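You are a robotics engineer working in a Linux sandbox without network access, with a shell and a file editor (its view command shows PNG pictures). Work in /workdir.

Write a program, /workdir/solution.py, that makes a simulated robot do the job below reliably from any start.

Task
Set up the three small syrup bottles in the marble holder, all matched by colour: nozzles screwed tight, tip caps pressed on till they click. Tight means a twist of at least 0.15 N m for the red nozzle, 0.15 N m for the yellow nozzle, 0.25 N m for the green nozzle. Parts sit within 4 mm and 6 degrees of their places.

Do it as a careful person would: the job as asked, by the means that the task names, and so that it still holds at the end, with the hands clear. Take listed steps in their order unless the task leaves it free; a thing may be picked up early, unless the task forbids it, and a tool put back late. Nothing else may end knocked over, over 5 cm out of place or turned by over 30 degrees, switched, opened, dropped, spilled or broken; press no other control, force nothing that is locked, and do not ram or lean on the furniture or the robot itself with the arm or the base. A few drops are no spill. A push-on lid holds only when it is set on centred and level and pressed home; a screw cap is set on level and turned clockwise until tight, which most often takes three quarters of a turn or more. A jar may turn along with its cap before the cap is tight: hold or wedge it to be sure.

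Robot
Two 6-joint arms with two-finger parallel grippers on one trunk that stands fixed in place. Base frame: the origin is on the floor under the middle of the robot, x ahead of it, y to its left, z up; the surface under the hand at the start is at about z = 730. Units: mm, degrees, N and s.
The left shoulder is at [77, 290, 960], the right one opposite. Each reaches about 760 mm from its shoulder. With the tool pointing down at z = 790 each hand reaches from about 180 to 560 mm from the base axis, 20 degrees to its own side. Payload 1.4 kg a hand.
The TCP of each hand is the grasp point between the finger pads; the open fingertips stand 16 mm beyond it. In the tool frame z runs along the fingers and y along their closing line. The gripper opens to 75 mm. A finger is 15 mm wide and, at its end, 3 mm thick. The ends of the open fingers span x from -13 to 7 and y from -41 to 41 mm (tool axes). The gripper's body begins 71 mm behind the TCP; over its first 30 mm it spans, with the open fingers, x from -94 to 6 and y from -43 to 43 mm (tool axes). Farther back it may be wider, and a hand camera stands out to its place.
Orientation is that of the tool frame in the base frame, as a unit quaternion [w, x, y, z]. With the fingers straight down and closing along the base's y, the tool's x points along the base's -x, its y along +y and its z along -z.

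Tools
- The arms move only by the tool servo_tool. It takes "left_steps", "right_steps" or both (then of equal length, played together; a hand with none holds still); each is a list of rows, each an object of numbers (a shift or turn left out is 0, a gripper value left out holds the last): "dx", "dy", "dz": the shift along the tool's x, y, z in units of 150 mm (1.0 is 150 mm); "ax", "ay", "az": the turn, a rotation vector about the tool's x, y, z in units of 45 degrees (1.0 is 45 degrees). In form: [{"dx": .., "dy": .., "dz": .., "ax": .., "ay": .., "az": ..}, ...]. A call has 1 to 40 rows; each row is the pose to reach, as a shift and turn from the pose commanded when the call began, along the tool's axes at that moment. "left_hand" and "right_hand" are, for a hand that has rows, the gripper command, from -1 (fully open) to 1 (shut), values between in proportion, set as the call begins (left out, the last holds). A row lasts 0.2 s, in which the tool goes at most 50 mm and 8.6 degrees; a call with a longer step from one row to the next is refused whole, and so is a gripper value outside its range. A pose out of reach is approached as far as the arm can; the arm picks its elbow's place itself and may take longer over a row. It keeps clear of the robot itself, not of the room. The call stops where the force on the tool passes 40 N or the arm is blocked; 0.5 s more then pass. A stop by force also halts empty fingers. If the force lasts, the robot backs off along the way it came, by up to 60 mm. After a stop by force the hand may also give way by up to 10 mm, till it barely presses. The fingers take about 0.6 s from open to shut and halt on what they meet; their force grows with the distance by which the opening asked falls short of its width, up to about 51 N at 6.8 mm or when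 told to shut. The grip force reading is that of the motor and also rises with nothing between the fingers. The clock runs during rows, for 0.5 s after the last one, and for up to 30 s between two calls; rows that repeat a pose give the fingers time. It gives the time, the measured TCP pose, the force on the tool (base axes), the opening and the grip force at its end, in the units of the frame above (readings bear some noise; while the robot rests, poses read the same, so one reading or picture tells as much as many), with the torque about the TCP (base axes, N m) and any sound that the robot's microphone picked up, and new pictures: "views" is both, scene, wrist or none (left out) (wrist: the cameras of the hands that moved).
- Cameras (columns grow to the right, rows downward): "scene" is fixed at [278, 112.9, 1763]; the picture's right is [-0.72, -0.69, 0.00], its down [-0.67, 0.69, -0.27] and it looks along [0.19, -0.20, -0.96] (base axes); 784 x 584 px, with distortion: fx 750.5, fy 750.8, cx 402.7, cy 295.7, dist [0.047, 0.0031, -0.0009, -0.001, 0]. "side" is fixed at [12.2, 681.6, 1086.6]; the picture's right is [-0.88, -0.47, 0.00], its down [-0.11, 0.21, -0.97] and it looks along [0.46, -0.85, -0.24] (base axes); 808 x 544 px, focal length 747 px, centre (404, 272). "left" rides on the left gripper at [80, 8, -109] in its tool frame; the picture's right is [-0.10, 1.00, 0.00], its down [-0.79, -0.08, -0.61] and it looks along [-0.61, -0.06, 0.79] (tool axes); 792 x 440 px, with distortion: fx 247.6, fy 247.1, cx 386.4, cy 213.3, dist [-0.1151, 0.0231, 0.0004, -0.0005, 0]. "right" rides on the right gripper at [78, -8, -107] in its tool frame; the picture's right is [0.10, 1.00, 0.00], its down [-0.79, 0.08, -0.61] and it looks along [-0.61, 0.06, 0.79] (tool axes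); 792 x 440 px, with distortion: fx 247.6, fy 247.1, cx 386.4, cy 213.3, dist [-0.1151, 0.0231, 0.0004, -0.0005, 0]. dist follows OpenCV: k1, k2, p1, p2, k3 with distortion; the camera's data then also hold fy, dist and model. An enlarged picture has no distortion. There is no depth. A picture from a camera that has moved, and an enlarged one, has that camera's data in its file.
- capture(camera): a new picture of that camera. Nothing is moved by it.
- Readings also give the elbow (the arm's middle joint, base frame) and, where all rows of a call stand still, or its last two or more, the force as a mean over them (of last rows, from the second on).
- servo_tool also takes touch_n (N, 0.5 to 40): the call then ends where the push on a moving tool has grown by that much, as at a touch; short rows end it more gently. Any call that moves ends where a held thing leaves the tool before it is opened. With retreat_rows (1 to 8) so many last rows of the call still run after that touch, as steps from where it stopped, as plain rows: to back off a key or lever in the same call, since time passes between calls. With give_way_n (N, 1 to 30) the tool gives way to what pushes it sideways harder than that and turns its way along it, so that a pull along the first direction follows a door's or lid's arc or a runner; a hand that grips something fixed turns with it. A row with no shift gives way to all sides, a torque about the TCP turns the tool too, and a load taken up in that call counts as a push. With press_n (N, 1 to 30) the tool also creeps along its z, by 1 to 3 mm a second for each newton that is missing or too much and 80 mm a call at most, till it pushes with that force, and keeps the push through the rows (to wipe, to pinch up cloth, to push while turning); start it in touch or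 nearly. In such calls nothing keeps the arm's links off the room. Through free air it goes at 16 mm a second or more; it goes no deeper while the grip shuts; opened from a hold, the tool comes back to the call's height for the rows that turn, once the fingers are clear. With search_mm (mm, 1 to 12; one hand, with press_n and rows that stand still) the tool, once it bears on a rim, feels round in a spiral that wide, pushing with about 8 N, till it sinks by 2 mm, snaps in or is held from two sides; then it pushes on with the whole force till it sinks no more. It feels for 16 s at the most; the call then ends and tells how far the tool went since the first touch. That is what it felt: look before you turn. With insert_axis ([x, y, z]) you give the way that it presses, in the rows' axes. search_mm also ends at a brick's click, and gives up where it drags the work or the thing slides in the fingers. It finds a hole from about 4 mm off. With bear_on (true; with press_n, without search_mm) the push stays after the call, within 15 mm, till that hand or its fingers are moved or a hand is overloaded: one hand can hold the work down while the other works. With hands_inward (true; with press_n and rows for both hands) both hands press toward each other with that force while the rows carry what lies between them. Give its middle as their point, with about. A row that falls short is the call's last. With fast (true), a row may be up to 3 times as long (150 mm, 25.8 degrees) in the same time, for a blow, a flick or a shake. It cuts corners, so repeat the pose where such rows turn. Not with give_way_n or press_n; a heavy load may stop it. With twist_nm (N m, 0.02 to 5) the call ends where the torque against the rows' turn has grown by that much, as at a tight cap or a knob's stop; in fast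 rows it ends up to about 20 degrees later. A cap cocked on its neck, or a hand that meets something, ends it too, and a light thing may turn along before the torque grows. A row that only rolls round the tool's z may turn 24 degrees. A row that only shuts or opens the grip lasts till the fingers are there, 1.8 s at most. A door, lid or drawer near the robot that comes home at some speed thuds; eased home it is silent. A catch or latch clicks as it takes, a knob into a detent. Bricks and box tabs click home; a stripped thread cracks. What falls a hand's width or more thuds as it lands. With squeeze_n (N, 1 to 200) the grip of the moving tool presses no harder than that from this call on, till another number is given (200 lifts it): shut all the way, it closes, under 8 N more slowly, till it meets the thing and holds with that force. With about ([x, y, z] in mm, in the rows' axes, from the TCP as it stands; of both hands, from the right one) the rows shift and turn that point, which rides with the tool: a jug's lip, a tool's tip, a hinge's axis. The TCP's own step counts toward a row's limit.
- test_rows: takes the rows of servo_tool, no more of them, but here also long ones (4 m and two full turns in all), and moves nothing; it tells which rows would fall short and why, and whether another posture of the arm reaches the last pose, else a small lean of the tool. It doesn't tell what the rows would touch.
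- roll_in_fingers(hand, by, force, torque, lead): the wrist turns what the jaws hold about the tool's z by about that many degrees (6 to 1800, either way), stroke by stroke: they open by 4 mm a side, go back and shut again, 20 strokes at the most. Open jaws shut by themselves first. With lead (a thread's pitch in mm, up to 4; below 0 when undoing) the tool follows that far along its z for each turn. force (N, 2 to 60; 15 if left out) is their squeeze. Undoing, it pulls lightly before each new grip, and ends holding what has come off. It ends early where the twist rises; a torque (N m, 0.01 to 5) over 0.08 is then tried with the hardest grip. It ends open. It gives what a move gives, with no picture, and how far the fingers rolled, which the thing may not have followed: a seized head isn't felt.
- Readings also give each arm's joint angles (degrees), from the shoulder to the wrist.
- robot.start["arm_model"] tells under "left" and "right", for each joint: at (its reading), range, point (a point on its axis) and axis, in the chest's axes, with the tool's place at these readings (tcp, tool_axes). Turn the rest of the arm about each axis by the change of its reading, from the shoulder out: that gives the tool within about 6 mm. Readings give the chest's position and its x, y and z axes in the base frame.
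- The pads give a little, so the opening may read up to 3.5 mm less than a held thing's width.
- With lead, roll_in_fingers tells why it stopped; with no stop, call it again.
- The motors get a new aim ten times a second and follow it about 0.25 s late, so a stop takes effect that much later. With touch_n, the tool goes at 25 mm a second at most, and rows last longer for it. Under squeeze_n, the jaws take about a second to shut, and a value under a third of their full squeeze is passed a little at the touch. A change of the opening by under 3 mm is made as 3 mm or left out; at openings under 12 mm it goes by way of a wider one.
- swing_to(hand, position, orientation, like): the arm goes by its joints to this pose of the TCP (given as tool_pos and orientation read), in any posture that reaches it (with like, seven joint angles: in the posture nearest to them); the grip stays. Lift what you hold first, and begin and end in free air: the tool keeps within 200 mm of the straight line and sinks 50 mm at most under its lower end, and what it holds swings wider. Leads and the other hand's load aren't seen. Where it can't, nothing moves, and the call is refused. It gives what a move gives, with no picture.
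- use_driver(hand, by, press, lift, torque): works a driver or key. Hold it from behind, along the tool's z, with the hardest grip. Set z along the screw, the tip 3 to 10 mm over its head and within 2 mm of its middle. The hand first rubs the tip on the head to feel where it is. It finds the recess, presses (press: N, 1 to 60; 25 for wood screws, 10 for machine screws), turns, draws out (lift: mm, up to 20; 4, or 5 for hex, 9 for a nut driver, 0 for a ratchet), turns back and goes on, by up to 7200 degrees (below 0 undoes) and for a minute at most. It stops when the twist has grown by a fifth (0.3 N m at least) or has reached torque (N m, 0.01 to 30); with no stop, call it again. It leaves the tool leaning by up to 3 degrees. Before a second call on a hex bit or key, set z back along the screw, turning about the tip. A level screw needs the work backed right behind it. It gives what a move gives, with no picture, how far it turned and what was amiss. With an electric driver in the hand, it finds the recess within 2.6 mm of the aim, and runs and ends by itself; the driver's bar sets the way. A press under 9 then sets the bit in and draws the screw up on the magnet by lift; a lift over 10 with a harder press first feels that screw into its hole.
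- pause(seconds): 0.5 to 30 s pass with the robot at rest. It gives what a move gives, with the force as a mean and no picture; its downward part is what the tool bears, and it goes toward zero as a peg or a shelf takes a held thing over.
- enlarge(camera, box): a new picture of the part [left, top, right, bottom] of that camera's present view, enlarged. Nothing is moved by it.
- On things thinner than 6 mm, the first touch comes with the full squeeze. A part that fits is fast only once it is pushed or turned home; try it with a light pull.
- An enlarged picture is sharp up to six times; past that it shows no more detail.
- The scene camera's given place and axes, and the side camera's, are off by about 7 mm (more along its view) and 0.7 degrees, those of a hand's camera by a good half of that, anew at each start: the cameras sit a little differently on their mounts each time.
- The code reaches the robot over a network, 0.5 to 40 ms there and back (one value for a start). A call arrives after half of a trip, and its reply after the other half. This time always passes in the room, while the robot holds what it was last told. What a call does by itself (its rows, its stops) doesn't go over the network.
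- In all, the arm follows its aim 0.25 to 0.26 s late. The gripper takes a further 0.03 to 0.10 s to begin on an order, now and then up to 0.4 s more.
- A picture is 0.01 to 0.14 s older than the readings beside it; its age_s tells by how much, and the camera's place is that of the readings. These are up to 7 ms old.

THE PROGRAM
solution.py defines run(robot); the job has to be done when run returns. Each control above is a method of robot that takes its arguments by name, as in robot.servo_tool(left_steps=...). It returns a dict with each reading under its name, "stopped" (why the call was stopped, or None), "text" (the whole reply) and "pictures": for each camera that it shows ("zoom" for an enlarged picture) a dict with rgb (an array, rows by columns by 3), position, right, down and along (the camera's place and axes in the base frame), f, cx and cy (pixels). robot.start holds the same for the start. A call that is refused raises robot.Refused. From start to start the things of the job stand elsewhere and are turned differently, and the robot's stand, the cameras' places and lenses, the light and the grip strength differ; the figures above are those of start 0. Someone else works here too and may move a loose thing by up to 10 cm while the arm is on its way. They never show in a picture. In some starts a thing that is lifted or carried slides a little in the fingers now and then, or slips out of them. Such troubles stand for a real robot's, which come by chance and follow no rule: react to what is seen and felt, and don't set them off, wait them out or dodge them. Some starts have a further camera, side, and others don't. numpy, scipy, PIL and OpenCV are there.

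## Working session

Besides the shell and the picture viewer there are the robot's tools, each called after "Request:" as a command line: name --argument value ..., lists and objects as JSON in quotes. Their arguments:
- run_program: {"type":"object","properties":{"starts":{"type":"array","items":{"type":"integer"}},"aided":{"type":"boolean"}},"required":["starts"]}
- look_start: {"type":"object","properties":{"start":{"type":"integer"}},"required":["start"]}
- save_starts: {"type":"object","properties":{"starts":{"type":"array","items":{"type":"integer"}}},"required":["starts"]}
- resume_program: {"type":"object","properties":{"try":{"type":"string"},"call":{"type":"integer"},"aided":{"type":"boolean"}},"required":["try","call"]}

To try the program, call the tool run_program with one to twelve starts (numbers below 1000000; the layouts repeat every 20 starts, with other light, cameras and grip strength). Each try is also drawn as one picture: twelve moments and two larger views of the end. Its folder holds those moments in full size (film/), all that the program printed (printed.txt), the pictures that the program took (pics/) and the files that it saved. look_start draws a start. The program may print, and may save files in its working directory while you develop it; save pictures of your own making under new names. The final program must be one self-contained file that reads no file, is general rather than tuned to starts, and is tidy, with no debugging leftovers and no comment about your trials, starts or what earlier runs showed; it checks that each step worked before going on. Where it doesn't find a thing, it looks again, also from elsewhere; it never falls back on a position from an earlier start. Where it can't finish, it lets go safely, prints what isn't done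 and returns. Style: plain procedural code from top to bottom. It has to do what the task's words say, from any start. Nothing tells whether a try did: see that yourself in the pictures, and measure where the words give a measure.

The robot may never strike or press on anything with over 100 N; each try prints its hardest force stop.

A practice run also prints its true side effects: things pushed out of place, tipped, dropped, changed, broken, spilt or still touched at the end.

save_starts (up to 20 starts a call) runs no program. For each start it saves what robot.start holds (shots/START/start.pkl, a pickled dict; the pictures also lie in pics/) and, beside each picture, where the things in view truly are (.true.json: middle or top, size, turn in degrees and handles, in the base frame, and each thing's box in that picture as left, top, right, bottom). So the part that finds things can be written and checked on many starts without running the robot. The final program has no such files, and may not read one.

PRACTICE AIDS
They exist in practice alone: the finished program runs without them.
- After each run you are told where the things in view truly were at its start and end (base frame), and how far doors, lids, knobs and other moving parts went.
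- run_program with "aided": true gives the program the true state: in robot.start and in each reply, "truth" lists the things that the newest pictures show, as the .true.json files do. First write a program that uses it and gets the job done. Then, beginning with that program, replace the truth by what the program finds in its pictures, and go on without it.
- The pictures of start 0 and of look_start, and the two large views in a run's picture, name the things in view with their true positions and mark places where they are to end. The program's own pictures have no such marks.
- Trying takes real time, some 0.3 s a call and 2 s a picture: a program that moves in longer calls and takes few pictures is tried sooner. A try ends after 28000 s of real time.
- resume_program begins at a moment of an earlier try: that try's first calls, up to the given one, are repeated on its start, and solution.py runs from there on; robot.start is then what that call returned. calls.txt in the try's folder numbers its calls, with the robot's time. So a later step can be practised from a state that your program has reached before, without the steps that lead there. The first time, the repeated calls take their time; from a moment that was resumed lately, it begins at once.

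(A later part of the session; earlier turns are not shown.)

```bash
cd /workdir; cat src/a_kin.py src/b_vis.py
```

```text
"""Set up the syrup set: nozzles screwed on, tip caps clicked on, bottles in their wells.

The hands lie several degrees from where they are read, so both arms are first calibrated
from their own pictures of the parts. Each bottle is then stood on a free spot, gets its
nozzle and its tip cap there, and goes into the well that bears its colour.
Units are mm and radians; a pose is a 4x4 matrix in the base frame.
"""
from contextlib import contextmanager, suppress
from functools import cache
from itertools import product, takewhile
from types import SimpleNamespace as Record

import cv2
import numpy as np

DEG = np.pi / 180
TABLE = 730.0
EX, EY, UP = np.eye(3)
HANDS = ("left", "right")
SIDE = {"left": -1, "right": 1}
COLOURS = ("red", "yellow", "green")
PARTS = [("holder", None)] + list(product(("nozzle", "bottle", "cap"), COLOURS))

world = Record()


class Trouble(Exception):
    """A step that did not work out; the text says what is wrong."""


# ---------------------------------------------------------------- poses

def turn(vector):
    return cv2.Rodrigues(np.asarray(vector, float))[0]


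def turn_vector(R):
    v = np.array([R[2, 1] - R[1, 2], R[0, 2] - R[2, 0], R[1, 0] - R[0, 1]]) / 2
    sine, cosine = np.linalg.norm(v), (np.trace(R) - 1) / 2
    if cosine < -0.99:
        return cv2.Rodrigues(np.ascontiguousarray(R))[0].ravel()
    return v * np.arctan2(sine, cosine) / max(sine, 1e-12)


def pose(R=np.eye(3), p=(0, 0, 0)):
    T = np.eye(4)
    T[:3, :3], T[:3, 3] = R, p
    return T


def spin(vector):
    return pose(turn(vector))


def shift(x, y, z):
    return pose(p=(x, y, z))


def inverse(T):
    return pose(T[:3, :3].T, -T[:3, :3].T @ T[:3, 3])


def apply(T, points):
    return np.asarray(points) @ T[:3, :3].T + T[:3, 3]


def nudged(T, step):
    """T shifted by step[:3] and turned about its own origin by step[3:]."""
    return pose(turn(step[3:]) @ T[:3, :3], T[:3, 3] + step[:3])


def step_between(A, B):
    return np.r_[B[:3, 3] - A[:3, 3], turn_vector(B[:3, :3] @ A[:3, :3].T)]


def turn_onto(a, b):
    """The least turn that takes the direction a to b."""
    axis = np.cross(a, b)
    return turn(axis * np.arctan2(length(axis), a @ b) / max(length(axis), 1e-12))


def length(v):
    return float(np.linalg.norm(v))


# ---------------------------------------------------------------- arms

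UPPER_ARM, FOREARM, FOREARM_RISE, WRIST, WRIST_MOTOR = 264.0, 245.0, 60.0, 74.0, 70.0
WRIST_TO_TCP = np.array([44.0, 0.0, 166.3])
CAMERA_BALL, GRIPPER_BALL = np.array([89.0, 0.0, -118.0]), np.array([-50.0, 0.0, -90.0])
TRUNK_EDGE = np.array([154.0, 0.0, 842.0])
LIMITS = DEG * np.array([[-100, 100], [-60, 118], [24, 165], [-88, 88], [15, 165], [-118, 118]])
SAG = 0.006 * DEG
# An arm's calibration: joint offsets, shift and lean of its foot, shift and turn of its camera.
CALIBRATION_SD = np.r_[DEG * np.array([0.6, 0.6, 0.6, 3.5, 2.5, 3.5]), 12, 8, 5,
                       DEG * np.array([0.3, 1.0, 0.2]), 5, 3, 6, DEG * np.full(3, 0.4)]


def other_hand(hand):
    return HANDS[hand == "left"]


def foot(hand):
    return np.array([60.0, -300.0 * SIDE[hand], 960.1])


def links(hand, q):
    """The TCP's pose at joint angles q, and the ends of the forearm and of the wrist's motor."""
    s, fore = SIDE[hand], q[1] + q[2]
    out = np.array([np.cos(q[0]), s * np.sin(q[0]), 0])
    angles = np.array([q[1], fore - np.pi / 2, fore, fore + q[3], fore + q[3] - np.pi / 2])[:, None]
    sizes = np.array([UPPER_ARM, FOREARM_RISE, FOREARM, WRIST, WRIST_MOTOR])[:, None]
    chain = foot(hand) + 20 * out + np.cumsum(sizes * (out * np.sin(angles) + UP * np.cos(angles)), 0)
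    R = (turn(UP * s * q[0]) @ turn(EY * (fore + q[3]))
         @ turn(EX * s * (q[4] - np.pi / 2)) @ turn(UP * s * q[5]))
    return pose(R, chain[3] + R @ WRIST_TO_TCP), chain[1:]


def solve_arm(hand, T):
    """Joint angles that give the pose T; the elbow is left straight where it is too far."""
    s = SIDE[hand]
    w = T[:3, 3] - T[:3, :3] @ WRIST_TO_TCP - foot(hand)
    heading = np.arctan2(w[1], w[0])
    M = turn(-UP * heading) @ T[:3, :3]
    pitch = np.arctan2(M[0, 2], M[2, 2]) % (2 * np.pi)
    u, v = np.hypot(w[0], w[1]) - 20 - WRIST * np.sin(pitch), w[2] - WRIST * np.cos(pitch)
    lower = np.hypot(FOREARM, FOREARM_RISE)
    cosine = (u * u + v * v - UPPER_ARM ** 2 - lower ** 2) / (2 * UPPER_ARM * lower)
    bend = np.arccos(min(max(cosine, -1), 1))
    shoulder = np.arctan2(u, v) - np.arctan2(lower * np.sin(bend), UPPER_ARM + lower * np.cos(bend))
    elbow = bend + np.arctan2(FOREARM_RISE, FOREARM)
    return np.array([s * heading, shoulder, elbow, pitch - shoulder - elbow,
                     np.pi / 2 - s * np.arcsin(min(max(M[1, 2], -1), 1)),
                     s * np.arctan2(M[1, 0], M[1, 1])])


def joint_errors(hand, q, calibration):
    """What the joints truly stand beyond their readings: offsets, and the hand's sag."""
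    pitch, roll, yaw = q[1] + q[2] + q[3], q[4] - np.pi / 2, 56.0
    sag = [0, 0, 0, np.sin(pitch) * (WRIST + yaw * np.cos(roll)), np.cos(pitch) * yaw * np.sin(roll), 0]
    return calibration[:6] + SAG * np.array(sag)


def foot_error(hand, calibration):
    return nudged(shift(*foot(hand)), calibration[6:12]) @ shift(*-foot(hand))


def true_tool(hand, q, calibration=None):
    c = world.calibration[hand] if calibration is None else calibration
    return foot_error(hand, c) @ links(hand, q + joint_errors(hand, q, c))[0]


def true_mount(hand, calibration=None):
    c = world.calibration[hand] if calibration is None else calibration
    return nudged(world.mount[hand], c[12:])


def joints_for(hand, T):
    """The joint readings at which the tool truly stands at T."""
    c = world.calibration[hand]
    q = solve_arm(hand, inverse(foot_error(hand, c)) @ T)
    return q - joint_errors(hand, q - c[:6], c)


def within_limits(hand, q, margin):
    offsets = world.calibration[hand][:6]
    return np.clip(q, LIMITS[:, 0] + margin - np.minimum(offsets, 0), LIMITS[:, 1] - margin - np.maximum(offsets, 0))


def leeway(hand, q):
    """How far an arm is from its joints' limits, in degrees; 2 mm from the hand to the trunk count as one."""
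    both = np.array([q, q + world.calibration[hand][:6]])
    (x, _, z), body = apply(links(hand, q)[0], [CAMERA_BALL, GRIPPER_BALL])
    return min((both - LIMITS[:, 0]).min() / DEG, (LIMITS[:, 1] - both).min() / DEG,
               max(x - 178, z - 876) / 2, (x - 132) / 2, (length(np.maximum(body - TRUNK_EDGE, 0)[::2]) - 94) / 2)


# ---------------------------------------------------------------- shapes

# Convex pieces of the round parts as (radius, height) profiles; a cap's hole is at its low end.
PROFILES = {
    "nozzle": [[(19.7, 0), (19.7, 14.2), (18.6, 15.3)], [(8.3, 15.3), (7.0, 25.6)],
               [(3.3, 25.6), (2.2, 38.6)]],
    "cap": [[(7.0, -10), (7.0, 9.4), (6.4, 10)]],
    "bottle": [[(23.5, 0), (23.5, 96), (16.0, 107)], [(16.0, 107), (16.0, 120)]],
}
# The same parts roughly, as cylinders (radius, bottom, top).
CYLINDERS = {"nozzle": [(19.7, 0, 15.3), (8.0, 15.3, 25.6), (3.3, 25.6, 38.6)], "cap": [(7, -10, 10)],
             "bottle": [(23.5, 0, 102), (16, 102, 120)]}
LABEL, CAP_RIMS = [(23.65, 34.8), (23.65, 65.0)], [(6.85, -9.7), (6.86, 9.43)]
HOLDER_HALF, HOLDER_HEIGHT, HOLDER_RIM = (115.0, 38.0), 36.0, 34.0
NECK_TOP, NOZZLE_SEAT, NOZZLE_TIP, CAP_SEAT, WELL_FLOOR, PITCH = 120.0, 107.6, 38.6, 36.0, 8.0, 3.0
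WELL_RADIUS, WELLS = 24.3, {"red": -74.0, "yellow": 0.0, "green": 74.0}
# Straight stretches of a finger's outline, as (x, distance out from the pad, z), and their outer side.
FINGER_LINES = [((7.5, 2.9, 10.4), (7.5, 6.3, -8.6), (0, 1, 0)), ((7.5, 9.55, -19.6), (7.5, 15.85, -34.6), (0, 1, 0)),
                ((3.5, 0, 13.85), (-2.5, 0, 13.85), (0, 0, 1)), ((-6.7, 0, 11.1), (-15, 0, 1.9), (-1, 0, 1))]
# Convex pieces of a finger, as (x, thickness, z).
FINGER_PIECES = [[(7, 2.5, 15.5), (-5, 2.5, 15.5), (7, 7, -12), (-27, 7, -12)],
                 [(7, 7, -12), (-27, 7, -12), (7, 23, -48), (-60, 20, -38), (7, 25, -70),
                  (-60, 25, -70)],
                 [(-60, 20, -38), (-94, 23, -52), (-94, 23, -62), (-60, 25, -70)]]
ANGLES = np.arange(48) * np.pi / 24


def circle(radius, z, angles):
    """Points of a level circle, their tangents and their outward directions."""
    c, s = np.cos(angles), np.sin(angles)
    out = np.array([c, s, 0 * c]).T
    return radius * out + z * UP, np.array([-s, c, 0 * c]).T, out


def segment(a, b, outward, spacing):
    a, b = np.array(a, float), np.array(b, float)
    n = int(length(b - a) / spacing)
    return (a + (b - a) * (np.arange(n)[:, None] + 0.5) / max(n, 1),
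            np.tile((b - a) / length(b - a), (n, 1)), np.tile(outward, (n, 1)))


def joined(parts):
    return [np.vstack(column) for column in zip(*parts)]


def revolved(profile):
    return np.vstack([circle(r, z, ANGLES[::2])[0] for r, z in profile])


def box(xs, ys, zs):
    return np.array(list(product(xs, ys, zs)), float)


SOLIDS = {kind: [revolved(profile) for profile in PROFILES[kind]] for kind in PROFILES}
SYRUP = revolved([(23.5, 0), (23.5, 65.0)])
SOLIDS["holder"] = [box(*[(-half, half) for half in HOLDER_HALF], (0, HOLDER_HEIGHT))]


@cache
def finger_solids(gap):
    pieces = [np.array([(x, s * (gap / 2 + k * w), z) for x, w, z in piece for k in (0, 1)])
              for s in (-1, 1) for piece in FINGER_PIECES]
    return pieces + [box((-94, 7), (-45, 45), (-57, -90))]


def flat(points):
    """Points in a camera's frame, projected onto its plane at unit distance."""
    return points[..., :2] / np.maximum(points[..., 2:], 1.0)


def within(corners, xy, margin=0.0):
    hull = cv2.convexHull(np.float32(corners))[:, 0].astype(float)
    edge = np.roll(hull, -1, 0) - hull
    normal = np.c_[edge[:, 1], -edge[:, 0]] / (np.hypot(*edge.T)[:, None] + 1e-12)
    return (xy @ normal.T - (hull * normal).sum(1)).max(-1) < margin


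def is_hidden(pieces, xy, margin):
    hidden = np.zeros(len(xy), bool)
    for piece in pieces if len(xy) else ():
        corners = flat(piece)
        if (corners.min(0) - margin < xy.max(0)).all() and (corners.max(0) + margin > xy.min(0)).all():
            hidden |= within(corners, xy, margin)
    return hidden


def silhouette(profile, eye, band=False):
    """The outline of a round piece seen from eye; of a band, that of its outer face."""
    distance, heading = np.hypot(eye[0], eye[1]), np.arctan2(eye[1], eye[0])
    corners = np.array([(0, profile[0][1])] + profile + [(0, profile[-1][1])], float)
    run = np.diff(corners, axis=0)
    normal = np.c_[run[:, 1], -run[:, 0]] / np.hypot(*run.T)[:, None]
    facing = (normal[:, :1] * (distance * np.cos(ANGLES) - corners[:-1, :1])
              + normal[:, 1:] * (eye[2] - corners[:-1, 1:]) > 0)
    parts = []
    for k in range(1, len(corners) - 1):
        keep = facing[1] if band else facing[k - 1] != facing[k]
        keep = keep & (np.arange(len(ANGLES)) % max(1, int(10 / corners[k, 0])) == 0)
        points, tangents, out = circle(*corners[k], ANGLES[keep] + heading)
        mean = normal[k - 1] + normal[k]
        parts.append((points, tangents, UP * mean[1] + out * mean[0] * (not band)))
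    for k in range(1, len(corners) - 2):
        cosine = (corners[k, 0] - normal[k, 1] * (eye[2] - corners[k, 1]) / normal[k, 0]) / distance
        for sign in (-1, 1) if abs(cosine) < 1 else ():
            out = turn(UP * (heading + sign * np.arccos(cosine))) @ EX
            ends = [r * out + z * UP for r, z in corners[k:k + 2]]
            parts.append(segment(*ends, normal[k, 0] * out + normal[k, 1] * UP, 2.0))
    return joined(parts)


def rims_between_fingers(cap, eye):
    """What a hand's camera sees of a cap in its fingers: the rim of the end that faces it, and the other's near arc."""
    points, tangents, out = joined([circle(*rim, np.arange(96) * np.pi / 48) for rim in CAP_RIMS])
    keep = (abs(points @ cap.at[1, :3]) < 5.2) & ((points[:, 2] * (eye[2] - points[:, 2]) > 0) | (out @ eye > 0))
    return points[keep], tangents[keep], out[keep]


def contour(thing, seen_as):
    """Points, tangents and outward directions of the edges that a thing shows to a camera."""
    eye = inverse(seen_as)[:3, 3]
    if thing.kind == "fingers":
        half = EY * thing.look.gap / 2
        return joined([segment((a + half) * m, (b + half) * m, out * m, 1.0) for a, b, out in FINGER_LINES
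                       for m in np.array([[1, 1, 1], [1, -1, 1]])])
    if thing.kind == "holder":
        x, y = HOLDER_HALF
        parts = [segment((8 - x, s * y, HOLDER_RIM), (x - 8, s * y, HOLDER_RIM), s * EY, 8) for s in (-1, 1)]
        parts += [segment((s * x, 8 - y, HOLDER_RIM), (s * x, y - 8, HOLDER_RIM), s * EX, 6) for s in (-1, 1)]
        points, tangents, out = circle(WELL_RADIUS, HOLDER_RIM, ANGLES[::2])
        return joined(parts + [(points + EX * at, tangents, -out) for at in WELLS.values()])
    if thing.kind == "bottle":
        return silhouette(LABEL, eye, band=True)
    if thing.kind == "cap" and thing.hand:
        return rims_between_fingers(thing, eye)
    parts = []
    for k, profile in enumerate(PROFILES[thing.kind]):
        part = silhouette(profile, eye)
        others = [apply(seen_as, solid) for j, solid in enumerate(SOLIDS[thing.kind]) if j != k]
        keep = ~is_hidden(others, flat(apply(seen_as, part[0])), 0.8 / length(eye))
        parts.append([column[keep] for column in part])
    return joined(parts)


# ---------------------------------------------------------------- pictures

HUES = {"red": (1, 0), "green": (-1, 0), "yellow": (0, -1)}
EDGE_INSET = 0.2
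# How far a part may be from where it is thought to be, along and about the axes of its pose's frame.
STANDING_SD = np.array([40, 40, 0.3, 0.002, 0.002, 1e-4])
LYING_SD = np.array([40, 40, 0.3, 0.002, 0.002, 1.0])
HELD_SD = np.array([3.0, 0.6, 3.0, 0.005, 0.1, 0.005])
MOUNTED_SD = np.array([40, 40, 1.0, 0.002, 0.002, 1e-4])
FIXED_SD = np.full(6, 1e-4)
HAND_SD = np.r_[np.full(3, 0.7), np.full(3, 0.12 * DEG)]


def given_pose(picture):
    u, _, v = np.linalg.svd(np.array([picture["right"], picture["down"], picture["along"]]).T)
    return pose(u @ v, picture["position"])


def make_look(hand, picture):
    """A picture of a hand's camera, in colours relative to the table's wood, and where it was taken."""
    look = Record(hand=hand, gap=gap_of(hand), slack=np.zeros(6), q=joints(hand),
                  f=np.array([picture["f"], picture.get("fy", picture["f"])]),
                  centre=np.array([picture["cx"], picture["cy"]]) - 0.5,
                  distortion=picture.get("dist", np.zeros(5)),
                  rgb=cv2.GaussianBlur(picture["rgb"].astype(np.float32), (0, 0), 0.7))
    place_camera(look)
    if hand not in world.wood:
        pixels, inside = locate(look, box(np.arange(330, 600, 6), np.arange(-220, 220, 6), [TABLE]))
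        world.wood[hand] = np.median(sample(look.rgb, pixels[inside]), 0)
    look.rgb /= world.wood[hand]
    return look


def place_camera(look):
    look.tool = nudged(true_tool(look.hand, look.q), look.slack)
< truncated lines 356-537 >
...omes the share of its edges in view that lie where they should.
    """
    starts = [thing.at for thing in things]
    priors = [CALIBRATION_SD] * len(hands) + [HAND_SD] * len(loose) + [thing.sd for thing in things]
    sd, cuts = np.concatenate(priors), np.cumsum([len(prior) for prior in priors])[:-1]
    x = np.concatenate([world.calibration[hand] for hand in hands] + [look.slack for look in loose]
                       + [np.zeros(6)] * len(things))

    def poses(values):
        parts = np.split(values.copy(), cuts)
        world.calibration.update(zip(hands, parts))
        for look, slack in zip(loose, parts[len(hands):]):
            look.slack = slack
            place_camera(look)
        for thing, start, step in zip(things, starts, parts[-len(things):]):
            thing.at = nudged(start, step)
        return np.array([look.eye for look in looks] + [place_of(thing, looks) for thing in things])

    back = np.linalg.inv(poses(x))
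    moves = np.array([(poses(x + step) @ back - np.eye(4)) / step.sum() for step in np.diag(sd * 1e-5)])
    slopes = moves[:, :, (0, 1, 2, 2, 0, 1), (3, 3, 3, 1, 2, 0)].transpose(1, 2, 0)
    for reach in reaches:
        bodies, pairs = poses(x), []
        for (i, look), (j, thing) in product(enumerate(looks), enumerate(things, len(looks))):
            if thing.kind != "fingers" or thing.look is look:
                pairs.append((i, j, find_edges(look, thing, look.view @ bodies[j], reach,
                                               blockers(look, thing, looks))))
        for _ in range(3):
            bodies = poses(x)
            weight, pull = np.diag(sd ** -2), -x / sd ** 2
            for i, j, edges in pairs:
                points, look = apply(bodies[j], edges.points), looks[i]
                seen = apply(look.view, points)
                edges.miss = ((flat(seen) * edges.normal).sum(1) - edges.level) * look.f[0]
                slope = np.c_[edges.normal, -(edges.normal * flat(seen)).sum(1)] / seen[:, 2:]
                slope = look.f[0] * slope @ look.view[:3, :3]
                jacobian, chain = np.c_[slope, np.cross(points, slope)], slopes[j] - slopes[i]
                spread = max(0.35, reach * edges.scale / 6)
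                trust = 0.3 * min(1, edges.scale) / (spread ** 2 + edges.miss ** 2)
                weight += chain.T @ (jacobian.T * trust @ jacobian) @ chain
                pull -= chain.T @ (jacobian.T @ (trust * edges.miss))
            x = x + np.linalg.solve(weight, pull)
    poses(x)
    for j, thing in enumerate(things, len(looks)):
        own = [edges for _, k, edges in pairs if k == j]
        hits = sum((abs(edges.miss) < 0.55 + 0.25 * edges.scale).sum() for edges in own)
        thing.shown = sum(edges.shown for edges in own)
        thing.fit = hits / max(thing.shown, 20)


# ---------------------------------------------------------------- finding the parts

# The height of a part's patch of colour, and the least and the greatest area of it.
PATCHES = {"bottle": (42, 250, 9000), "nozzle": (9, 600, 3200), "cap": (7, 70, 750)}
CELL = 5.0
CHART_X, CHART_Y = np.arange(120, 900, CELL), np.arange(-650, 650, CELL)
CHART_SPOTS = box(CHART_X, CHART_Y, [TABLE]).reshape(len(CHART_X), -1, 3)


def colour_patches(look, colour, wood_share=0.15):
    """The rays round each patch of a colour that has at least this share of wood about it."""
    mask = cv2.morphologyEx(np.uint8(is_coloured(look.rgb, colour)), cv2.MORPH_CLOSE, np.ones((3, 3)))
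    patches = []
    for outline in cv2.findContours(mask, cv2.RETR_EXTERNAL, cv2.CHAIN_APPROX_NONE)[0]:
        out = outline[:, 0] - outline[:, 0].mean(0)
        around = outline[:, 0] + out * (0.2 + 3 / (np.hypot(*out.T)[:, None] + 1e-6))
        if len(outline) >= 10 and is_wood(sample(look.rgb, around)).mean() >= wood_share:
            patches.append(rays_through(look, cv2.convexHull(outline)[:, 0]))
    return patches


def likely_places(look, patches, kind, base=0.0):
    """The middles of the patches that have about the size of a part and lie on the bench."""
    height, least, most = PATCHES[kind]
    moments = [cv2.moments(np.float32(ground_points(look.eye, rays, base + height))) for rays in patches]
    places = [np.array([m["m10"], m["m01"]]) / m["m00"] for m in moments if least < m["m00"] < most]
    return [p for p in places if 130 < p[0] < 830 and abs(p[1]) < 580]


def agree_roughly(looks):
    """Finds calibrations under which the patches of colour fall together on the table."""
    spots = []
    for (i, look), (c, colour) in product(enumerate(looks), enumerate(COLOURS)):
        patches = colour_patches(look, colour, 0.55)
        for k, kind in enumerate(("cap", "nozzle")):
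            for x, y in likely_places(look, patches, kind):
                spots.append((i, 2 * c + k, *apply(look.view, (x, y, TABLE + 8))))
    spots = np.array(spots).reshape(-1, 5)
    origin, sort = spots[:, 0], spots[:, 1]

    def gaps(hands, x):
        """The offsets between like spots of different looks; x is in standard deviations."""
        world.calibration.update(zip(hands, x.reshape(len(hands), -1) * CALIBRATION_SD))
        own = [i for i, look in enumerate(looks) if look.hand in hands]
        points = np.vstack([ground_points(place_camera(looks[i]), spots[origin == i, 2:], 8) for i in own])
        a, b = origin[np.isin(origin, own)], sort[np.isin(origin, own)]
        first, second = np.nonzero((a[:, None] < a) & (b[:, None] == b))
        return points[first] - points[second]

    def closeness(offsets, spread):
        return np.exp(-(offsets ** 2).sum(1) / (2 * spread ** 2))

    def refine(hands, x, spreads):
        for spread in spreads:
            offsets = gaps(hands, x)
            slope = np.stack([(gaps(hands, x + step) - offsets).ravel() * 1e3 for step in np.eye(len(x)) * 1e-3])
            for _ in range(4):
                trust = slope * np.repeat(closeness(offsets, spread), 2) / spread ** 2
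                step = np.linalg.solve(trust @ slope.T + np.eye(len(x)), -trust @ offsets.ravel() - x)
                x, offsets = x + step, offsets + (step @ slope).reshape(-1, 2)
        return closeness(gaps(hands, x), 6).sum() - 0.2 * x @ x, x

    trials = np.zeros((9 ** 3, len(CALIBRATION_SD)))
    trials[:, 3:6] = box(*[np.linspace(-2.6, 2.6, 9)] * 3)
    found = []
    for hand in HANDS:
        best = sorted(trials, key=lambda x: 0.3 * x @ x - closeness(gaps([hand], x), 18).sum())[:5]
        found.append(max((refine([hand], x, (20, 12, 7)) for x in best), key=lambda result: result[0])[1])
    refine(HANDS, np.concatenate(found), (30, 18, 10, 6, 4))


def cover(look, thing):
    """How much of a thing's outline is filled with its colour, less the colour around it."""
    seen_as = look.view @ place_of(thing, [look])
    body = apply(seen_as, SYRUP if thing.kind == "bottle" else SOLIDS[thing.kind][0])
    if body[:, 2].min() < 25:
        return None
    corners, rim = flat(body), 3 / length(seen_as[:3, 3])
    xy = np.stack(np.meshgrid(*np.linspace(corners.min(0) - 3 * rim, corners.max(0) + 3 * rim, 20).T), -1)
    xy = xy.reshape(-1, 2)
    pixels = to_pixels(look, xy)
    shown = in_frame(look, pixels) & (np.hypot(*xy.T) < 1.9) & ~is_hidden(blockers(look, thing, [look]), xy, 0.02)
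    inside, around = within(corners, xy), ~within(corners, xy, rim)
    if (shown & inside).sum() < 0.6 * inside.sum() or not (shown & around).any():
        return None
    coloured = is_coloured(sample(look.rgb, pixels), thing.colour)
    return coloured[shown & inside].mean() - 2 * coloured[shown & around].mean()


def mean_cover(looks, thing):
    covers = [c for c in (cover(look, thing) for look in looks) if c is not None]
    return sum(max(c, 0) for c in covers) / (len(covers) + 0.3)


def resting_poses(kind, x, y, base):
    if kind != "cap":
        return [shift(x, y, TABLE + base)]
    return [shift(x, y, TABLE + 10)] + [shift(x, y, TABLE + 7) @ spin(UP * heading) @ spin(EY * np.pi / 2)
                                        for heading in ANGLES[:24:4]]


def detect(looks, kind, colour, base=0.0):
    """The part of this kind and colour, standing this high, that best explains the pictures, or None."""
    places = []
    for look in looks:
        patches = colour_patches(look, colour, 0 if base else 0.15)
        below = likely_places(look, patches, "bottle") if base > NOZZLE_SEAT - 5 else []
        for p in likely_places(look, patches, kind, base) + below:
            if all(length(p - known) > 5 for known in places):
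                places.append(p)
    guesses = [[new_thing(kind, colour, at) for at in resting_poses(kind, *p, base)] for p in places]
    best, best_score = None, 0.25
    for options in sorted(guesses, key=lambda options: -mean_cover(looks, options[0]))[:3]:
        for thing in options[:1] + sorted(options[1:], key=lambda option: -mean_cover(looks, option))[:2]:
            adjust(looks, [thing], (4, 2, 1.5) if kind == "cap" else (8, 4, 2, 1.5))
            score = thing.fit * np.sqrt(mean_cover(looks, thing))
            if score > best_score:
                best, best_score = thing, score
        if best_score > 0.6:
            break
    return best


def detect_holder(looks):
    """The holder is the best match of a pale bar with three darker wells, seen from above."""
    cell = 4.0
    grid = np.stack(np.meshgrid(np.arange(200, 850, cell), np.arange(-400, 450, cell),
                                [TABLE + HOLDER_RIM], indexing="ij"), -1)[:, :, 0]
    total, count = np.zeros(grid.shape[:2]), np.full(grid.shape[:2], 0.01)
    for look in looks:
        pixels, inside = locate(look, grid)
        pale = np.log(sample(look.rgb, pixels)[..., 2] + 0.07)
        total, count = total + np.clip(pale, -0.1, 0.6) * inside, count + inside
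    paleness, best = np.float32(total / count), (0, None)
    offsets = np.stack(np.meshgrid(*[np.arange(-34, 35) * cell] * 2, indexing="ij"), -1)
    for heading in np.arange(0, 180, 4) * DEG:
        local = offsets @ turn(UP * heading)[:2, :2]
        beyond = (abs(local) - HOLDER_HALF).max(-1)
        wells = np.min([np.hypot(local[..., 0] - x, local[..., 1]) for x in WELLS.values()], 0) < WELL_RADIUS
        top, around = (beyond < 0) & ~wells, (beyond > 2) & (beyond < 16)
        pattern = top / top.sum() - 0.5 * wells / wells.sum() - 0.5 * around / around.sum()
        match = cv2.filter2D(paleness, -1, np.float32(pattern))
        x, y, _ = grid[np.unravel_index(match.argmax(), match.shape)]
        if match.max() > best[0]:
            best = match.max(), pose(turn(UP * heading), (x, y, TABLE))
    if best[1] is None:
        return None
    holder = new_thing("holder", None, best[1])
    adjust(looks, [holder], (8, 4, 2, 2))
    return holder if holder.fit > 0.25 else None


def label_evidence(looks, holder):
    """Above zero where the holder's colour labels are on the side that its pose puts them."""
    evidence = 0.0
    for look, sign, (colour, x) in product(looks, (1, -1), WELLS.items()):
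        eye = apply(inverse(holder.at), look.eye[:3, 3])
        spots = box(sign * (x + np.arange(-22, 23, 4)), [-sign * HOLDER_HALF[1]], (11, 15, 19, 23))
        slant = -sign * (eye[1] - spots[0, 1]) / length(eye - spots.mean(0))
        points = apply(holder.at, spots)
        pixels, shown = locate(look, points)
        shown &= ~is_hidden(blockers(look, holder, looks), flat(apply(look.view, points)), 0.02)
        if slant > 0.12 and shown.any():
            coloured = is_coloured(sample(look.rgb, pixels[shown]), colour)
            evidence += sign * slant * shown.mean() * (coloured.mean() - 0.2)
    return evidence


def hole_evidence(looks, cap):
    """Above zero where a cap's hole is at the end that its pose puts it."""
    evidence, T = 0.0, place_of(cap, looks)
    for look, sign in product(looks, (1, -1)):
        eye = apply(inverse(T), look.eye[:3, 3])
        slant = (-sign * eye[2] - 10) / length(eye)
        points = apply(T, np.vstack([circle(r, -10 * sign, ANGLES[::4])[0] for r in (1.8, 5.5)]))
        pixels, shown = locate(look, points)
        shown &= ~is_hidden(blockers(look, cap, looks), flat(apply(look.view, points)), 0.0)
        hole_size = 8 * slant * look.f[0] / length(eye)
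        if slant > 0.15 and hole_size > 2 and shown[:12].sum() > 5 and shown[12:].sum() > 3:
            light = np.log(sample(look.rgb, pixels).max(1) + 0.05)
            darker = np.median(light[12:][shown[12:]]) - np.median(light[:12][shown[:12]])
            evidence += sign * min(hole_size / 8, 2) ** 2 * np.clip(darker / 0.12 - 1, -1, 1)
    return evidence


def make_sense_of(sights, finger_looks):
    """Calibrates both arms from the pictures, and finds all the parts in them."""
    world.things = {}
    agree_roughly(sights)
    fingers = [new_thing("fingers", None, np.eye(4), look.hand, FIXED_SD) for look in finger_looks]
    for thing, look in zip(fingers, finger_looks):
        thing.look = look
    for wanted, reaches in ((PARTS[:4], (8, 5, 3, 2, 1.5)), (PARTS, (3, 1.5)), (PARTS, (1.5,))):
        for kind, colour in wanted:
            if (kind, colour) not in world.things or world.things[kind, colour].fit < 0.6:
                thing = detect_holder(sights) if kind == "holder" else detect(sights, kind, colour)
                if thing:
                    world.things[kind, colour] = thing
        adjust(sights + finger_looks, list(world.things.values()) + fingers, reaches,
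               sights + finger_looks, HANDS)


def chart_table(sights):
    """Guesses the height of all that is no part of the job from where the bare table can't be seen."""
    layers = np.array([CHART_SPOTS + UP * height for height in (0, 45, 85)])
    clear, wooden = np.zeros(layers.shape[:3], bool), np.zeros(layers.shape[1:3], bool)
    for look, (k, layer) in product(sights, enumerate(layers)):
        mat = (chroma(look.rgb)[..., 0] < -0.18) & (look.rgb[..., 1] > 0.6)
        pixels, inside = locate(look, layer)
        clear[k] |= inside & (sample(cv2.erode(np.float32(is_wood(look.rgb) | mat), np.ones((3, 3))), pixels) > 0.9)
        wooden |= inside & is_wood(sample(look.rgb, pixels)) & (k == 0)
    parts = np.any([distance_to(thing, CHART_SPOTS) < 22 for thing in world.things.values()], 0)
    bare = (cv2.medianBlur(np.uint8(clear[0]), 5) > 0) | parts
    taken = ~bare & ((np.cumsum(bare, 0) > 0) | (CHART_X[:, None] > 340))
    inset = CELL * cv2.distanceTransform(np.uint8(taken), cv2.DIST_L2, 3)
    amid_table = bare & ~parts & (np.cumsum(bare, 0) > 8) & np.roll(clear[1] & clear[2], -8, 0)
    posts = cv2.dilate(np.uint8(~clear[1] & ~clear[2] & amid_table), np.ones((7, 7))) > 0
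    near = CHART_X[:, None] < 540
    world.chart = np.minimum(np.maximum(3 * inset + 30 * taken, 110 * (posts & near)), np.where(near, 110, 330))
    world.wide_chart = cv2.dilate(np.float32(world.chart), np.ones((11, 11)))
    world.bare = bare & ~posts & (parts | (cv2.medianBlur(np.uint8(wooden), 5) > 0))
```

```bash
cd /workdir; cat src/c_move.py src/d_plan.py
```

```text
# ---------------------------------------------------------------- talking to the robot

ROW_KEYS = ("dx", "dy", "dz", "ax", "ay", "az")


def order(control, **arguments):
    reply = getattr(world.robot, control)(**arguments)
    world.now.update(reply)
    world.heard += str(reply.get("heard", ""))
    world.still = world.still and control != "servo_tool"
    return reply


def read_pose(hand):
    w, *v = world.now[hand + "_orientation"]
    R = turn(2 * np.arctan2(length(v), w) * np.array(v) / max(length(v), 1e-9))
    return pose(R, world.now[hand + "_tool_pos"])


def joints(hand):
    return solve_arm(hand, read_pose(hand))


def tool(hand):
    """Where a hand's TCP truly is."""
    return true_tool(hand, joints(hand))


def gap_of(hand):
    return world.now[hand + "_finger_gap"]


def line(A, B, stride=35.0, swing=7 * DEG, about=(0, 0, 0)):
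    """Poses from A to B between which the tool's point about goes straight."""
    pivot = shift(*about)
    step = step_between(A @ pivot, B @ pivot)
    reach = length(step[:3]) + length(step[3:]) * length(about)
    n = int(np.ceil(max(reach / stride, length(step[3:]) / swing, 1)))
    return [nudged(A @ pivot, step * k / n) @ inverse(pivot) for k in range(1, n + 1)]


def joint_line(hand, q):
    start = joints(hand)
    n = int(np.ceil(max(abs(q - start).max() / (4 * DEG), abs(q - start).sum() / (8 * DEG), 1)))
    return [true_tool(hand, start + (q - start) * k / n) for k in range(1, n + 1)]


def eased(start, path):
    """A path averaged over a second, the period at which a stretched arm sways, call by call."""
    padded = np.array([start] * 4 + path[:36] + path[:36][-1:] * 4)
    steps = [padded[k:k + 5].mean(0) for k in range(len(padded) - 4)]
    return steps + eased(steps[-1], path[36:]) if path[36:] else steps


def is_stretched(hand, T):
    return joints_for(hand, T)[2] < 80 * DEG


def rows_for(start, aims):
    steps = [step_between(np.eye(4), inverse(start) @ aim) for aim in aims]
    return [dict(zip(ROW_KEYS, map(float, np.r_[step[:3] / 150, step[3:] / (45 * DEG)]))) for step in steps]


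def first_rows(start, aims):
    """As many of these poses as go into one call."""
    return list(takewhile(lambda aim: length(step_between(start, aim)[3:]) < 160 * DEG, aims[:40]))


def is_in_reach(hand, path):
    """Asks the robot whether an arm can pass through these joint angles."""
    start, aims = read_pose(hand), [links(hand, q)[0] for q in path[::-(len(path) // 40 + 1)][::-1]]
    with suppress(world.robot.Refused):
        return "short" not in order("test_rows", **{hand + "_steps": rows_for(start, first_rows(start, aims))})["text"]
    return True


def send(hand, aims, **options):
    """Commands these poses, as the motors read them, and tells why the hand was stopped, if it was."""
    ahead = []
    for aim in aims:
        ahead += line(ahead[-1] if ahead else world.aim[hand], aim, 48, 8.4 * DEG)
    while ahead:
        start = world.aim[hand]
        batch = first_rows(start, ahead)
        stopped = order("servo_tool", **{hand + "_steps": rows_for(start, batch)}, **options)["stopped"]
        world.aim[hand], ahead = read_pose(hand) if stopped else batch[-1], ahead[len(batch):]
        if stopped:
            return stopped
    return None


def bear(hand, poses, **options):
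    """Takes a hand through true poses, keeping up whatever push it already exerts."""
    lead = step_between(read_pose(hand), world.aim[hand])
    return send(hand, [nudged(links(hand, joints_for(hand, T))[0], lead) for T in poses], **options)


def follow(hand, poses, **options):
    """Takes a hand that presses on nothing through true poses."""
    world.aim[hand] = read_pose(hand)
    return bear(hand, poses, **options)


def lag_of(hand):
    """How far a hand has stayed above its command since it last moved freely."""
    return (read_pose(hand) - world.aim[hand])[2, 3]


def relax(hand):
    """Takes back the push of a hand, which would otherwise dart ahead when it lets go."""
    send(hand, [read_pose(hand)])


def move(hand, T, stride=20):
    """Takes a hand straight to a pose."""
    way = line(tool(hand), T, stride)
    if is_stretched(hand, T):
        way = [true_tool(hand, q) for q in eased(joints(hand), [joints_for(hand, step) for step in way])]
    if follow(hand, way):
        raise Trouble(f"the {hand} hand was stopped: {world.now['stopped']}")


def come_to_rest(hand):
    """Waits till a stretched arm has stopped swaying."""
    for _ in range(4):
        before = tool(hand)
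        if is_stretched(hand, before) and not world.still:
            order("pause", seconds=0.5)
            world.still = length((tool(hand) - before)[:3, 3]) < 0.4


def settle(hand, T, tolerance=1.0, tries=4):
    """Moves to T, corrects what the soft joints leave over, and gives the distance that remains."""
    for attempt in range(tries + 1):
        error = step_between(tool(hand), T)
        if attempt == tries or length(error[:3]) < tolerance and length(error[3:]) < 0.8 * DEG:
            return length(error[:3])
        move(hand, T)


def set_gap(hand, gap, squeeze=200):
    order("servo_tool", squeeze_n=squeeze, **{hand + "_steps": [{}], hand + "_hand": 1 - 2 * gap / 75})
    return gap_of(hand)


def take_look(hand):
    come_to_rest(hand)
    return make_look(hand, order("capture", camera=hand)["pictures"][hand])


def zoom_on(hand, points):
    """An enlarged look of a hand's camera that takes in these points, or None if it can't."""
    come_to_rest(hand)
    lens = world.lens[hand]
    seen = apply(inverse(tool(hand) @ true_mount(hand)), points)
    seen = seen[(seen[:, 2] > 20) & (np.hypot(*flat(seen).T) < 1.8)]
    if len(seen) == 0:
        return None
    pixels, size = to_pixels(lens, flat(seen)), np.array(lens.rgb.shape[1::-1])
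    half = size / 2 * np.clip(((np.ptp(pixels, axis=0) + 16) / size).max(), 1 / 6, 0.8)
    middle = np.clip((pixels.min(0) + pixels.max(0)) / 2, half, size - half)
    corners = [int(v) for v in np.r_[middle - half + 0.5, middle + half]]
    return make_look(hand, order("enlarge", camera=hand, box=corners)["pictures"]["zoom"])


# ---------------------------------------------------------------- planning

TRAVEL_HEIGHT, STAND_OFF = 126.0, 50.0
PARK = DEG * np.array([-30, 5, 102, 70, 90, -30])
SURVEY = DEG * np.array([[-5, 15, 103, 47, 73, -42], [51, 11, 119, 37, 122, -96], [52, 18, 91, 61, 94, 44],
                         [50, 28, 80, 73, 111, 70], [1, 13, 120, 58, 59, 70]])


@cache
def hand_balls(hand, gap):
    """Balls (x, y, z, radius) that make up a gripper with its camera; on the fingers they are points."""
    balls = []
    for z in (15, 9, 2, -6, -15, -25, -36, -50):
        far = np.interp(z, (-50, -38, -12, 15), (-94, -60, -27, -5))
        thickness = np.interp(z, (-48, -12, 15), (25, 7, 3))
        balls += [(x, s * (gap / 2 + out), z, 0) for x in np.linspace(7, far, int((7 - far) / 14) + 2)
                  for s in (-1, 1) for out in (0, thickness)]
    balls += [(x, s * max(gap / 2 + 10, 30), -70, 16) for x in (-80, -56, -32, -8) for s in (-1, 0, 1)]
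    balls += [(-44, 0, z, 33) for z in (-105, -135, -165)] + [(x, 0, -122, 8) for x in (0, 20, 40, 60)]
    return np.array(balls + [(-80, 0, -98, 16), (*CAMERA_BALL - 8 * SIDE[hand] * EY, 18)], float)


def arm_balls(hand, q, gap, load=()):
    """Balls in the base frame that make up an arm, and the parts (kind, pose in the hand) in it."""
    c = world.calibration[hand]
    T, (elbow, pitch, wrist, motor) = links(hand, q + joint_errors(hand, q, c))
    own = hand_balls(hand, round(gap))
    arm = np.vstack([np.linspace(elbow, pitch, 7), (wrist + pitch) / 2, np.linspace(wrist, motor, 3)])
    points = [apply(T, own[:, :3]), arm] + [apply(T @ at, np.vstack(SOLIDS[kind])[::2]) for kind, at in load]
    points = apply(foot_error(hand, c), np.vstack(points))
    return points, np.r_[own[:, 3], np.full(len(arm), 41), np.zeros(len(points) - len(own) - len(arm))]


def load_of(hand):
    back = inverse(tool(hand))
    return [(thing.kind, back @ place_of(thing)) for thing in world.things.values() if root_of(thing).hand == hand]


def resting_things(but=()):
    return [thing for thing in world.things.values()
            if root_of(thing).hand is None and all(thing is not spared for spared in but)]


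def clearances(points, radii, things):
    """The least distance from balls to each of these things."""
    return np.array([(distance_to(thing, points) - radii).min() for thing in things] + [99])


def cells(points):
    return tuple(np.clip(np.rint((points[..., k] - axis[0]) / CELL).astype(int), 0, len(axis) - 1)
                 for k, axis in enumerate((CHART_X, CHART_Y)))


def intrusion(points, radii):
    """How deep balls reach into what is charted, or into the robot's trunk."""
    heights = np.where(radii > 30, world.wide_chart[cells(points)], world.chart[cells(points)])
    x, _, z = points.T
    trunk = np.maximum(np.minimum(160 - x, 855 - z), np.minimum(115 - x, 1040 - z)) + radii
    return max(((TABLE + heights - points[:, 2] + radii) * (heights > 0)).max() / 2, trunk.max(), 0)


def arm_distance(one, other):
    """The least distance between two sets of balls."""
    squares = (one[0] ** 2).sum(1)[:, None] + (other[0] ** 2).sum(1) - 2 * one[0] @ other[0].T
    return (np.sqrt(np.maximum(squares, 0)) - one[1][:, None] - other[1]).min()


def crowding(rooms):
    """A cost for small clearances; infinite for a collision."""
    return np.inf if min(rooms) < 1.5 else 0.15 * (np.maximum(14 - np.array(rooms), 0) ** 2).sum()


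def reach_cost(hand, T):
    """A cost for a pose's nearness to the limits of the joints; infinite beyond them."""
    room = leeway(hand, joints_for(hand, T))
    return np.inf if room < 2 else 0.15 * max(12 - room, 0) ** 2


def pose_cost(hand, T, gap, but=()):
    """How bad it would be to have a hand at T, amid all things but these."""
    cost = reach_cost(hand, T)
    if cost == np.inf:
        return cost
    points, radii = arm_balls(hand, joints_for(hand, T), gap)
    above_table = (points[:, 2] - radii)[radii > 0].min() - TABLE
    return cost + crowding([*clearances(points, radii, resting_things(but)), above_table]) + intrusion(points, radii)


def approach_cost(hand, T, gap, but, distance=STAND_OFF):
    """How bad it would be to come to T along the fingers, or to leave it that way."""
    cost = pose_cost(hand, T, gap, but)
    for back in (distance / 2, distance):
        cost += pose_cost(hand, T @ shift(0, 0, -back), gap, but) / 4 if cost < np.inf else 0
    return cost


def between(start, end, most):
    """Values from start to end, in steps no longer than most."""
    n = int(np.ceil(max(np.max(abs(end - start) / most), 1)))
    return [start + (end - start) * k / n for k in range(1, n + 1)]


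def best_way(hand, ways, room):
    """Of ways (cost, joint angles along it), the poses of a cheap one that keeps about this much room, or None."""
    gap, load, things, mate = gap_of(hand), load_of(hand), resting_things(), other_hand(hand)
    mate_balls = arm_balls(mate, joints(mate), gap_of(mate), load_of(mate))

    def lacks(q):
        points, radii = arm_balls(hand, q, gap, load)
        return np.maximum([*(room - clearances(points, radii, things)), intrusion(points, radii),
                           room + 12 - arm_distance((points, radii), mate_balls),
                           10 * (1 - leeway(hand, q)), 5 * (TABLE + 3 - (points[:, 2] - radii).min())], 0)

    best_cost, best, at_start = np.inf, None, lacks(joints(hand))
    for trial, (cost, path) in enumerate(ways):
        if cost < best_cost:
            path = eased(joints(hand), path)
            along = np.array([lacks(q) for q in path])
            excess = np.maximum(along - np.maximum(at_start, along[-1]) - 1.5, 0).max(0).sum()
            touches = (along > np.maximum(at_start + 1.5, room - 2))[:, :len(things)].any()
            cost += 12 * excess + along.sum() / 20
            if cost < best_cost and excess < 0.6 * room and not touches and is_in_reach(hand, path):
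                best_cost, best = cost, path
        if best_cost < 20 + trial:
            break
    return best and [true_tool(hand, q) for q in best]


def high_ways(hand, goal):
    """Ways to the pose goal that go up, across at a height that clears a bottle, and down."""
    gap, load, random = gap_of(hand), load_of(hand), np.random.default_rng(world.setbacks)

    def too_low(q):
        points, radii = arm_balls(hand, q, gap, load)
        return max(TABLE + TRAVEL_HEIGHT - (points[:, 2] - radii).min(), 0)

    def raised(q, extra, way):
        T = true_tool(hand, q)
        higher = [within_limits(hand, joints_for(hand, shift(*rise * way) @ T), 2 * DEG)
                  for rise in np.arange(12, too_low(q) + extra + 12, 12)]
        return [q] + [step for step in higher if leeway(hand, step) > 1]

    for trial in range(60):
        up, down = (raised(q, (0, 30, 65)[trial % 3], UP + random.normal(0, trial // 15 / 8, 3) * (1 - UP))
                    for q in (joints(hand), joints_for(hand, goal)))
        via = (up[-1] + down[-1]) / 2
        if trial >= 3:
            T = nudged(true_tool(hand, via), random.normal(0, 1, 6) * (70, 70, 40, 0.1, 0.2, 0.4))
            via = within_limits(hand, joints_for(hand, T), 8 * DEG)
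        across = between(up[-1], via, 3.5 * DEG) + between(via, down[-1], 3.5 * DEG)
        yield max(map(too_low, across)) + (len(up + across + down)) / 4, up[1:] + across + down[-2::-1]


def swing_angle(hand, start, goal):
    """How far a hand has to turn about the upright from one pose to another, the way its wrist allows."""
    R = goal[:3, :3] @ start[:3, :3].T
    angle, roll = np.arctan2(R[1, 0], R[0, 0]), SIDE[hand] * (joints_for(hand, start) - joints_for(hand, goal))[5]
    return angle + 2 * np.pi * np.round((roll - angle) / (2 * np.pi))


def is_level_move(start, goal):
    return start[2, :3] @ goal[2, :3] > np.cos(15 * DEG)


def relief(room):
    """For each cell of the chart, the height that keeps this much room above all that rests there."""
    heights = world.chart.astype(float)
    for thing in resting_things():
        for solid in SOLIDS[thing.kind]:
            corners = apply(place_of(thing), solid)
            near = within(corners[:, :2], CHART_SPOTS[..., :2], room)
            heights = np.maximum(heights, near * (corners[:, 2].max() + room - TABLE))
    return TABLE + heights


def level_ways(hand, goal):
    """Ways to the pose goal on which the load stays level and as low as it can, the low ones first."""
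    start, ground, random = tool(hand), relief(11), np.random.default_rng(world.setbacks)
    points, radii = arm_balls(hand, joints(hand), gap_of(hand), load_of(hand))
    points = (points - start[:3, 3] - radii[:, None] * UP)[radii < 40]
    first, last = np.r_[start[:3, 3], 0], np.r_[goal[:3, 3], swing_angle(hand, start, goal)]
    tracks = []
    for spread in np.linspace(0, 1, 150):
        corners = np.linspace(first, last, 4)
        corners[1:3] += random.normal(0, spread, (2, 4)) * (80, 80, 0, 0.7)
        track = np.array([step for a, b in zip(corners, corners[1:]) for step in between(a, b, (14, 14, 999, 5 * DEG))])
        swept = np.array([points @ turn(UP * step[3]).T + step[:3] * (1, 1, 0) for step in track])
        needed = np.pad((ground[cells(swept)] - swept[..., 2]).max(1), 1, "edge")
        track[:, 2] = np.max([needed[:-2], needed[1:-1], needed[2:]], 0, initial=min(first[2], last[2]))
        tracks.append((track[:, 2].max() / 3 + track[:, 2].mean() / 2 + len(track) / 4, track))
    tracks.sort(key=lambda option: option[0])
    for cost, track in tracks:
        corners = [first, np.r_[first[:2], track[0, 2], 0], *track, last]
        steps = [step for a, b in zip(corners, corners[1:]) for step in between(a, b, (15, 15, 15, 6 * DEG))]
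        poses = [pose(turn(UP * step[3]) @ start[:3, :3], step[:3]) for step in steps]
        yield cost - tracks[0][0], [joints_for(hand, T) for T in poses + [goal]]


def travel(hand, goal):
    """Takes a hand to a pose, clear of all that is known; a load that stays level is carried low."""
    for _ in range(2):
        way = load_of(hand) and is_level_move(tool(hand), goal) and best_way(hand, level_ways(hand, goal), 14)
        way = way or best_way(hand, high_ways(hand, goal), 20)
        if not way:
            break
        if follow(hand, way):
            raise Trouble(f"the {hand} hand was stopped on its way: {world.now['stopped']}")
        if length((tool(hand) - goal)[:3, 3]) < 25:
            return
    raise Trouble(f"no free way for the {hand} hand")


def park(hand):
    travel(hand, true_tool(hand, PARK))
```

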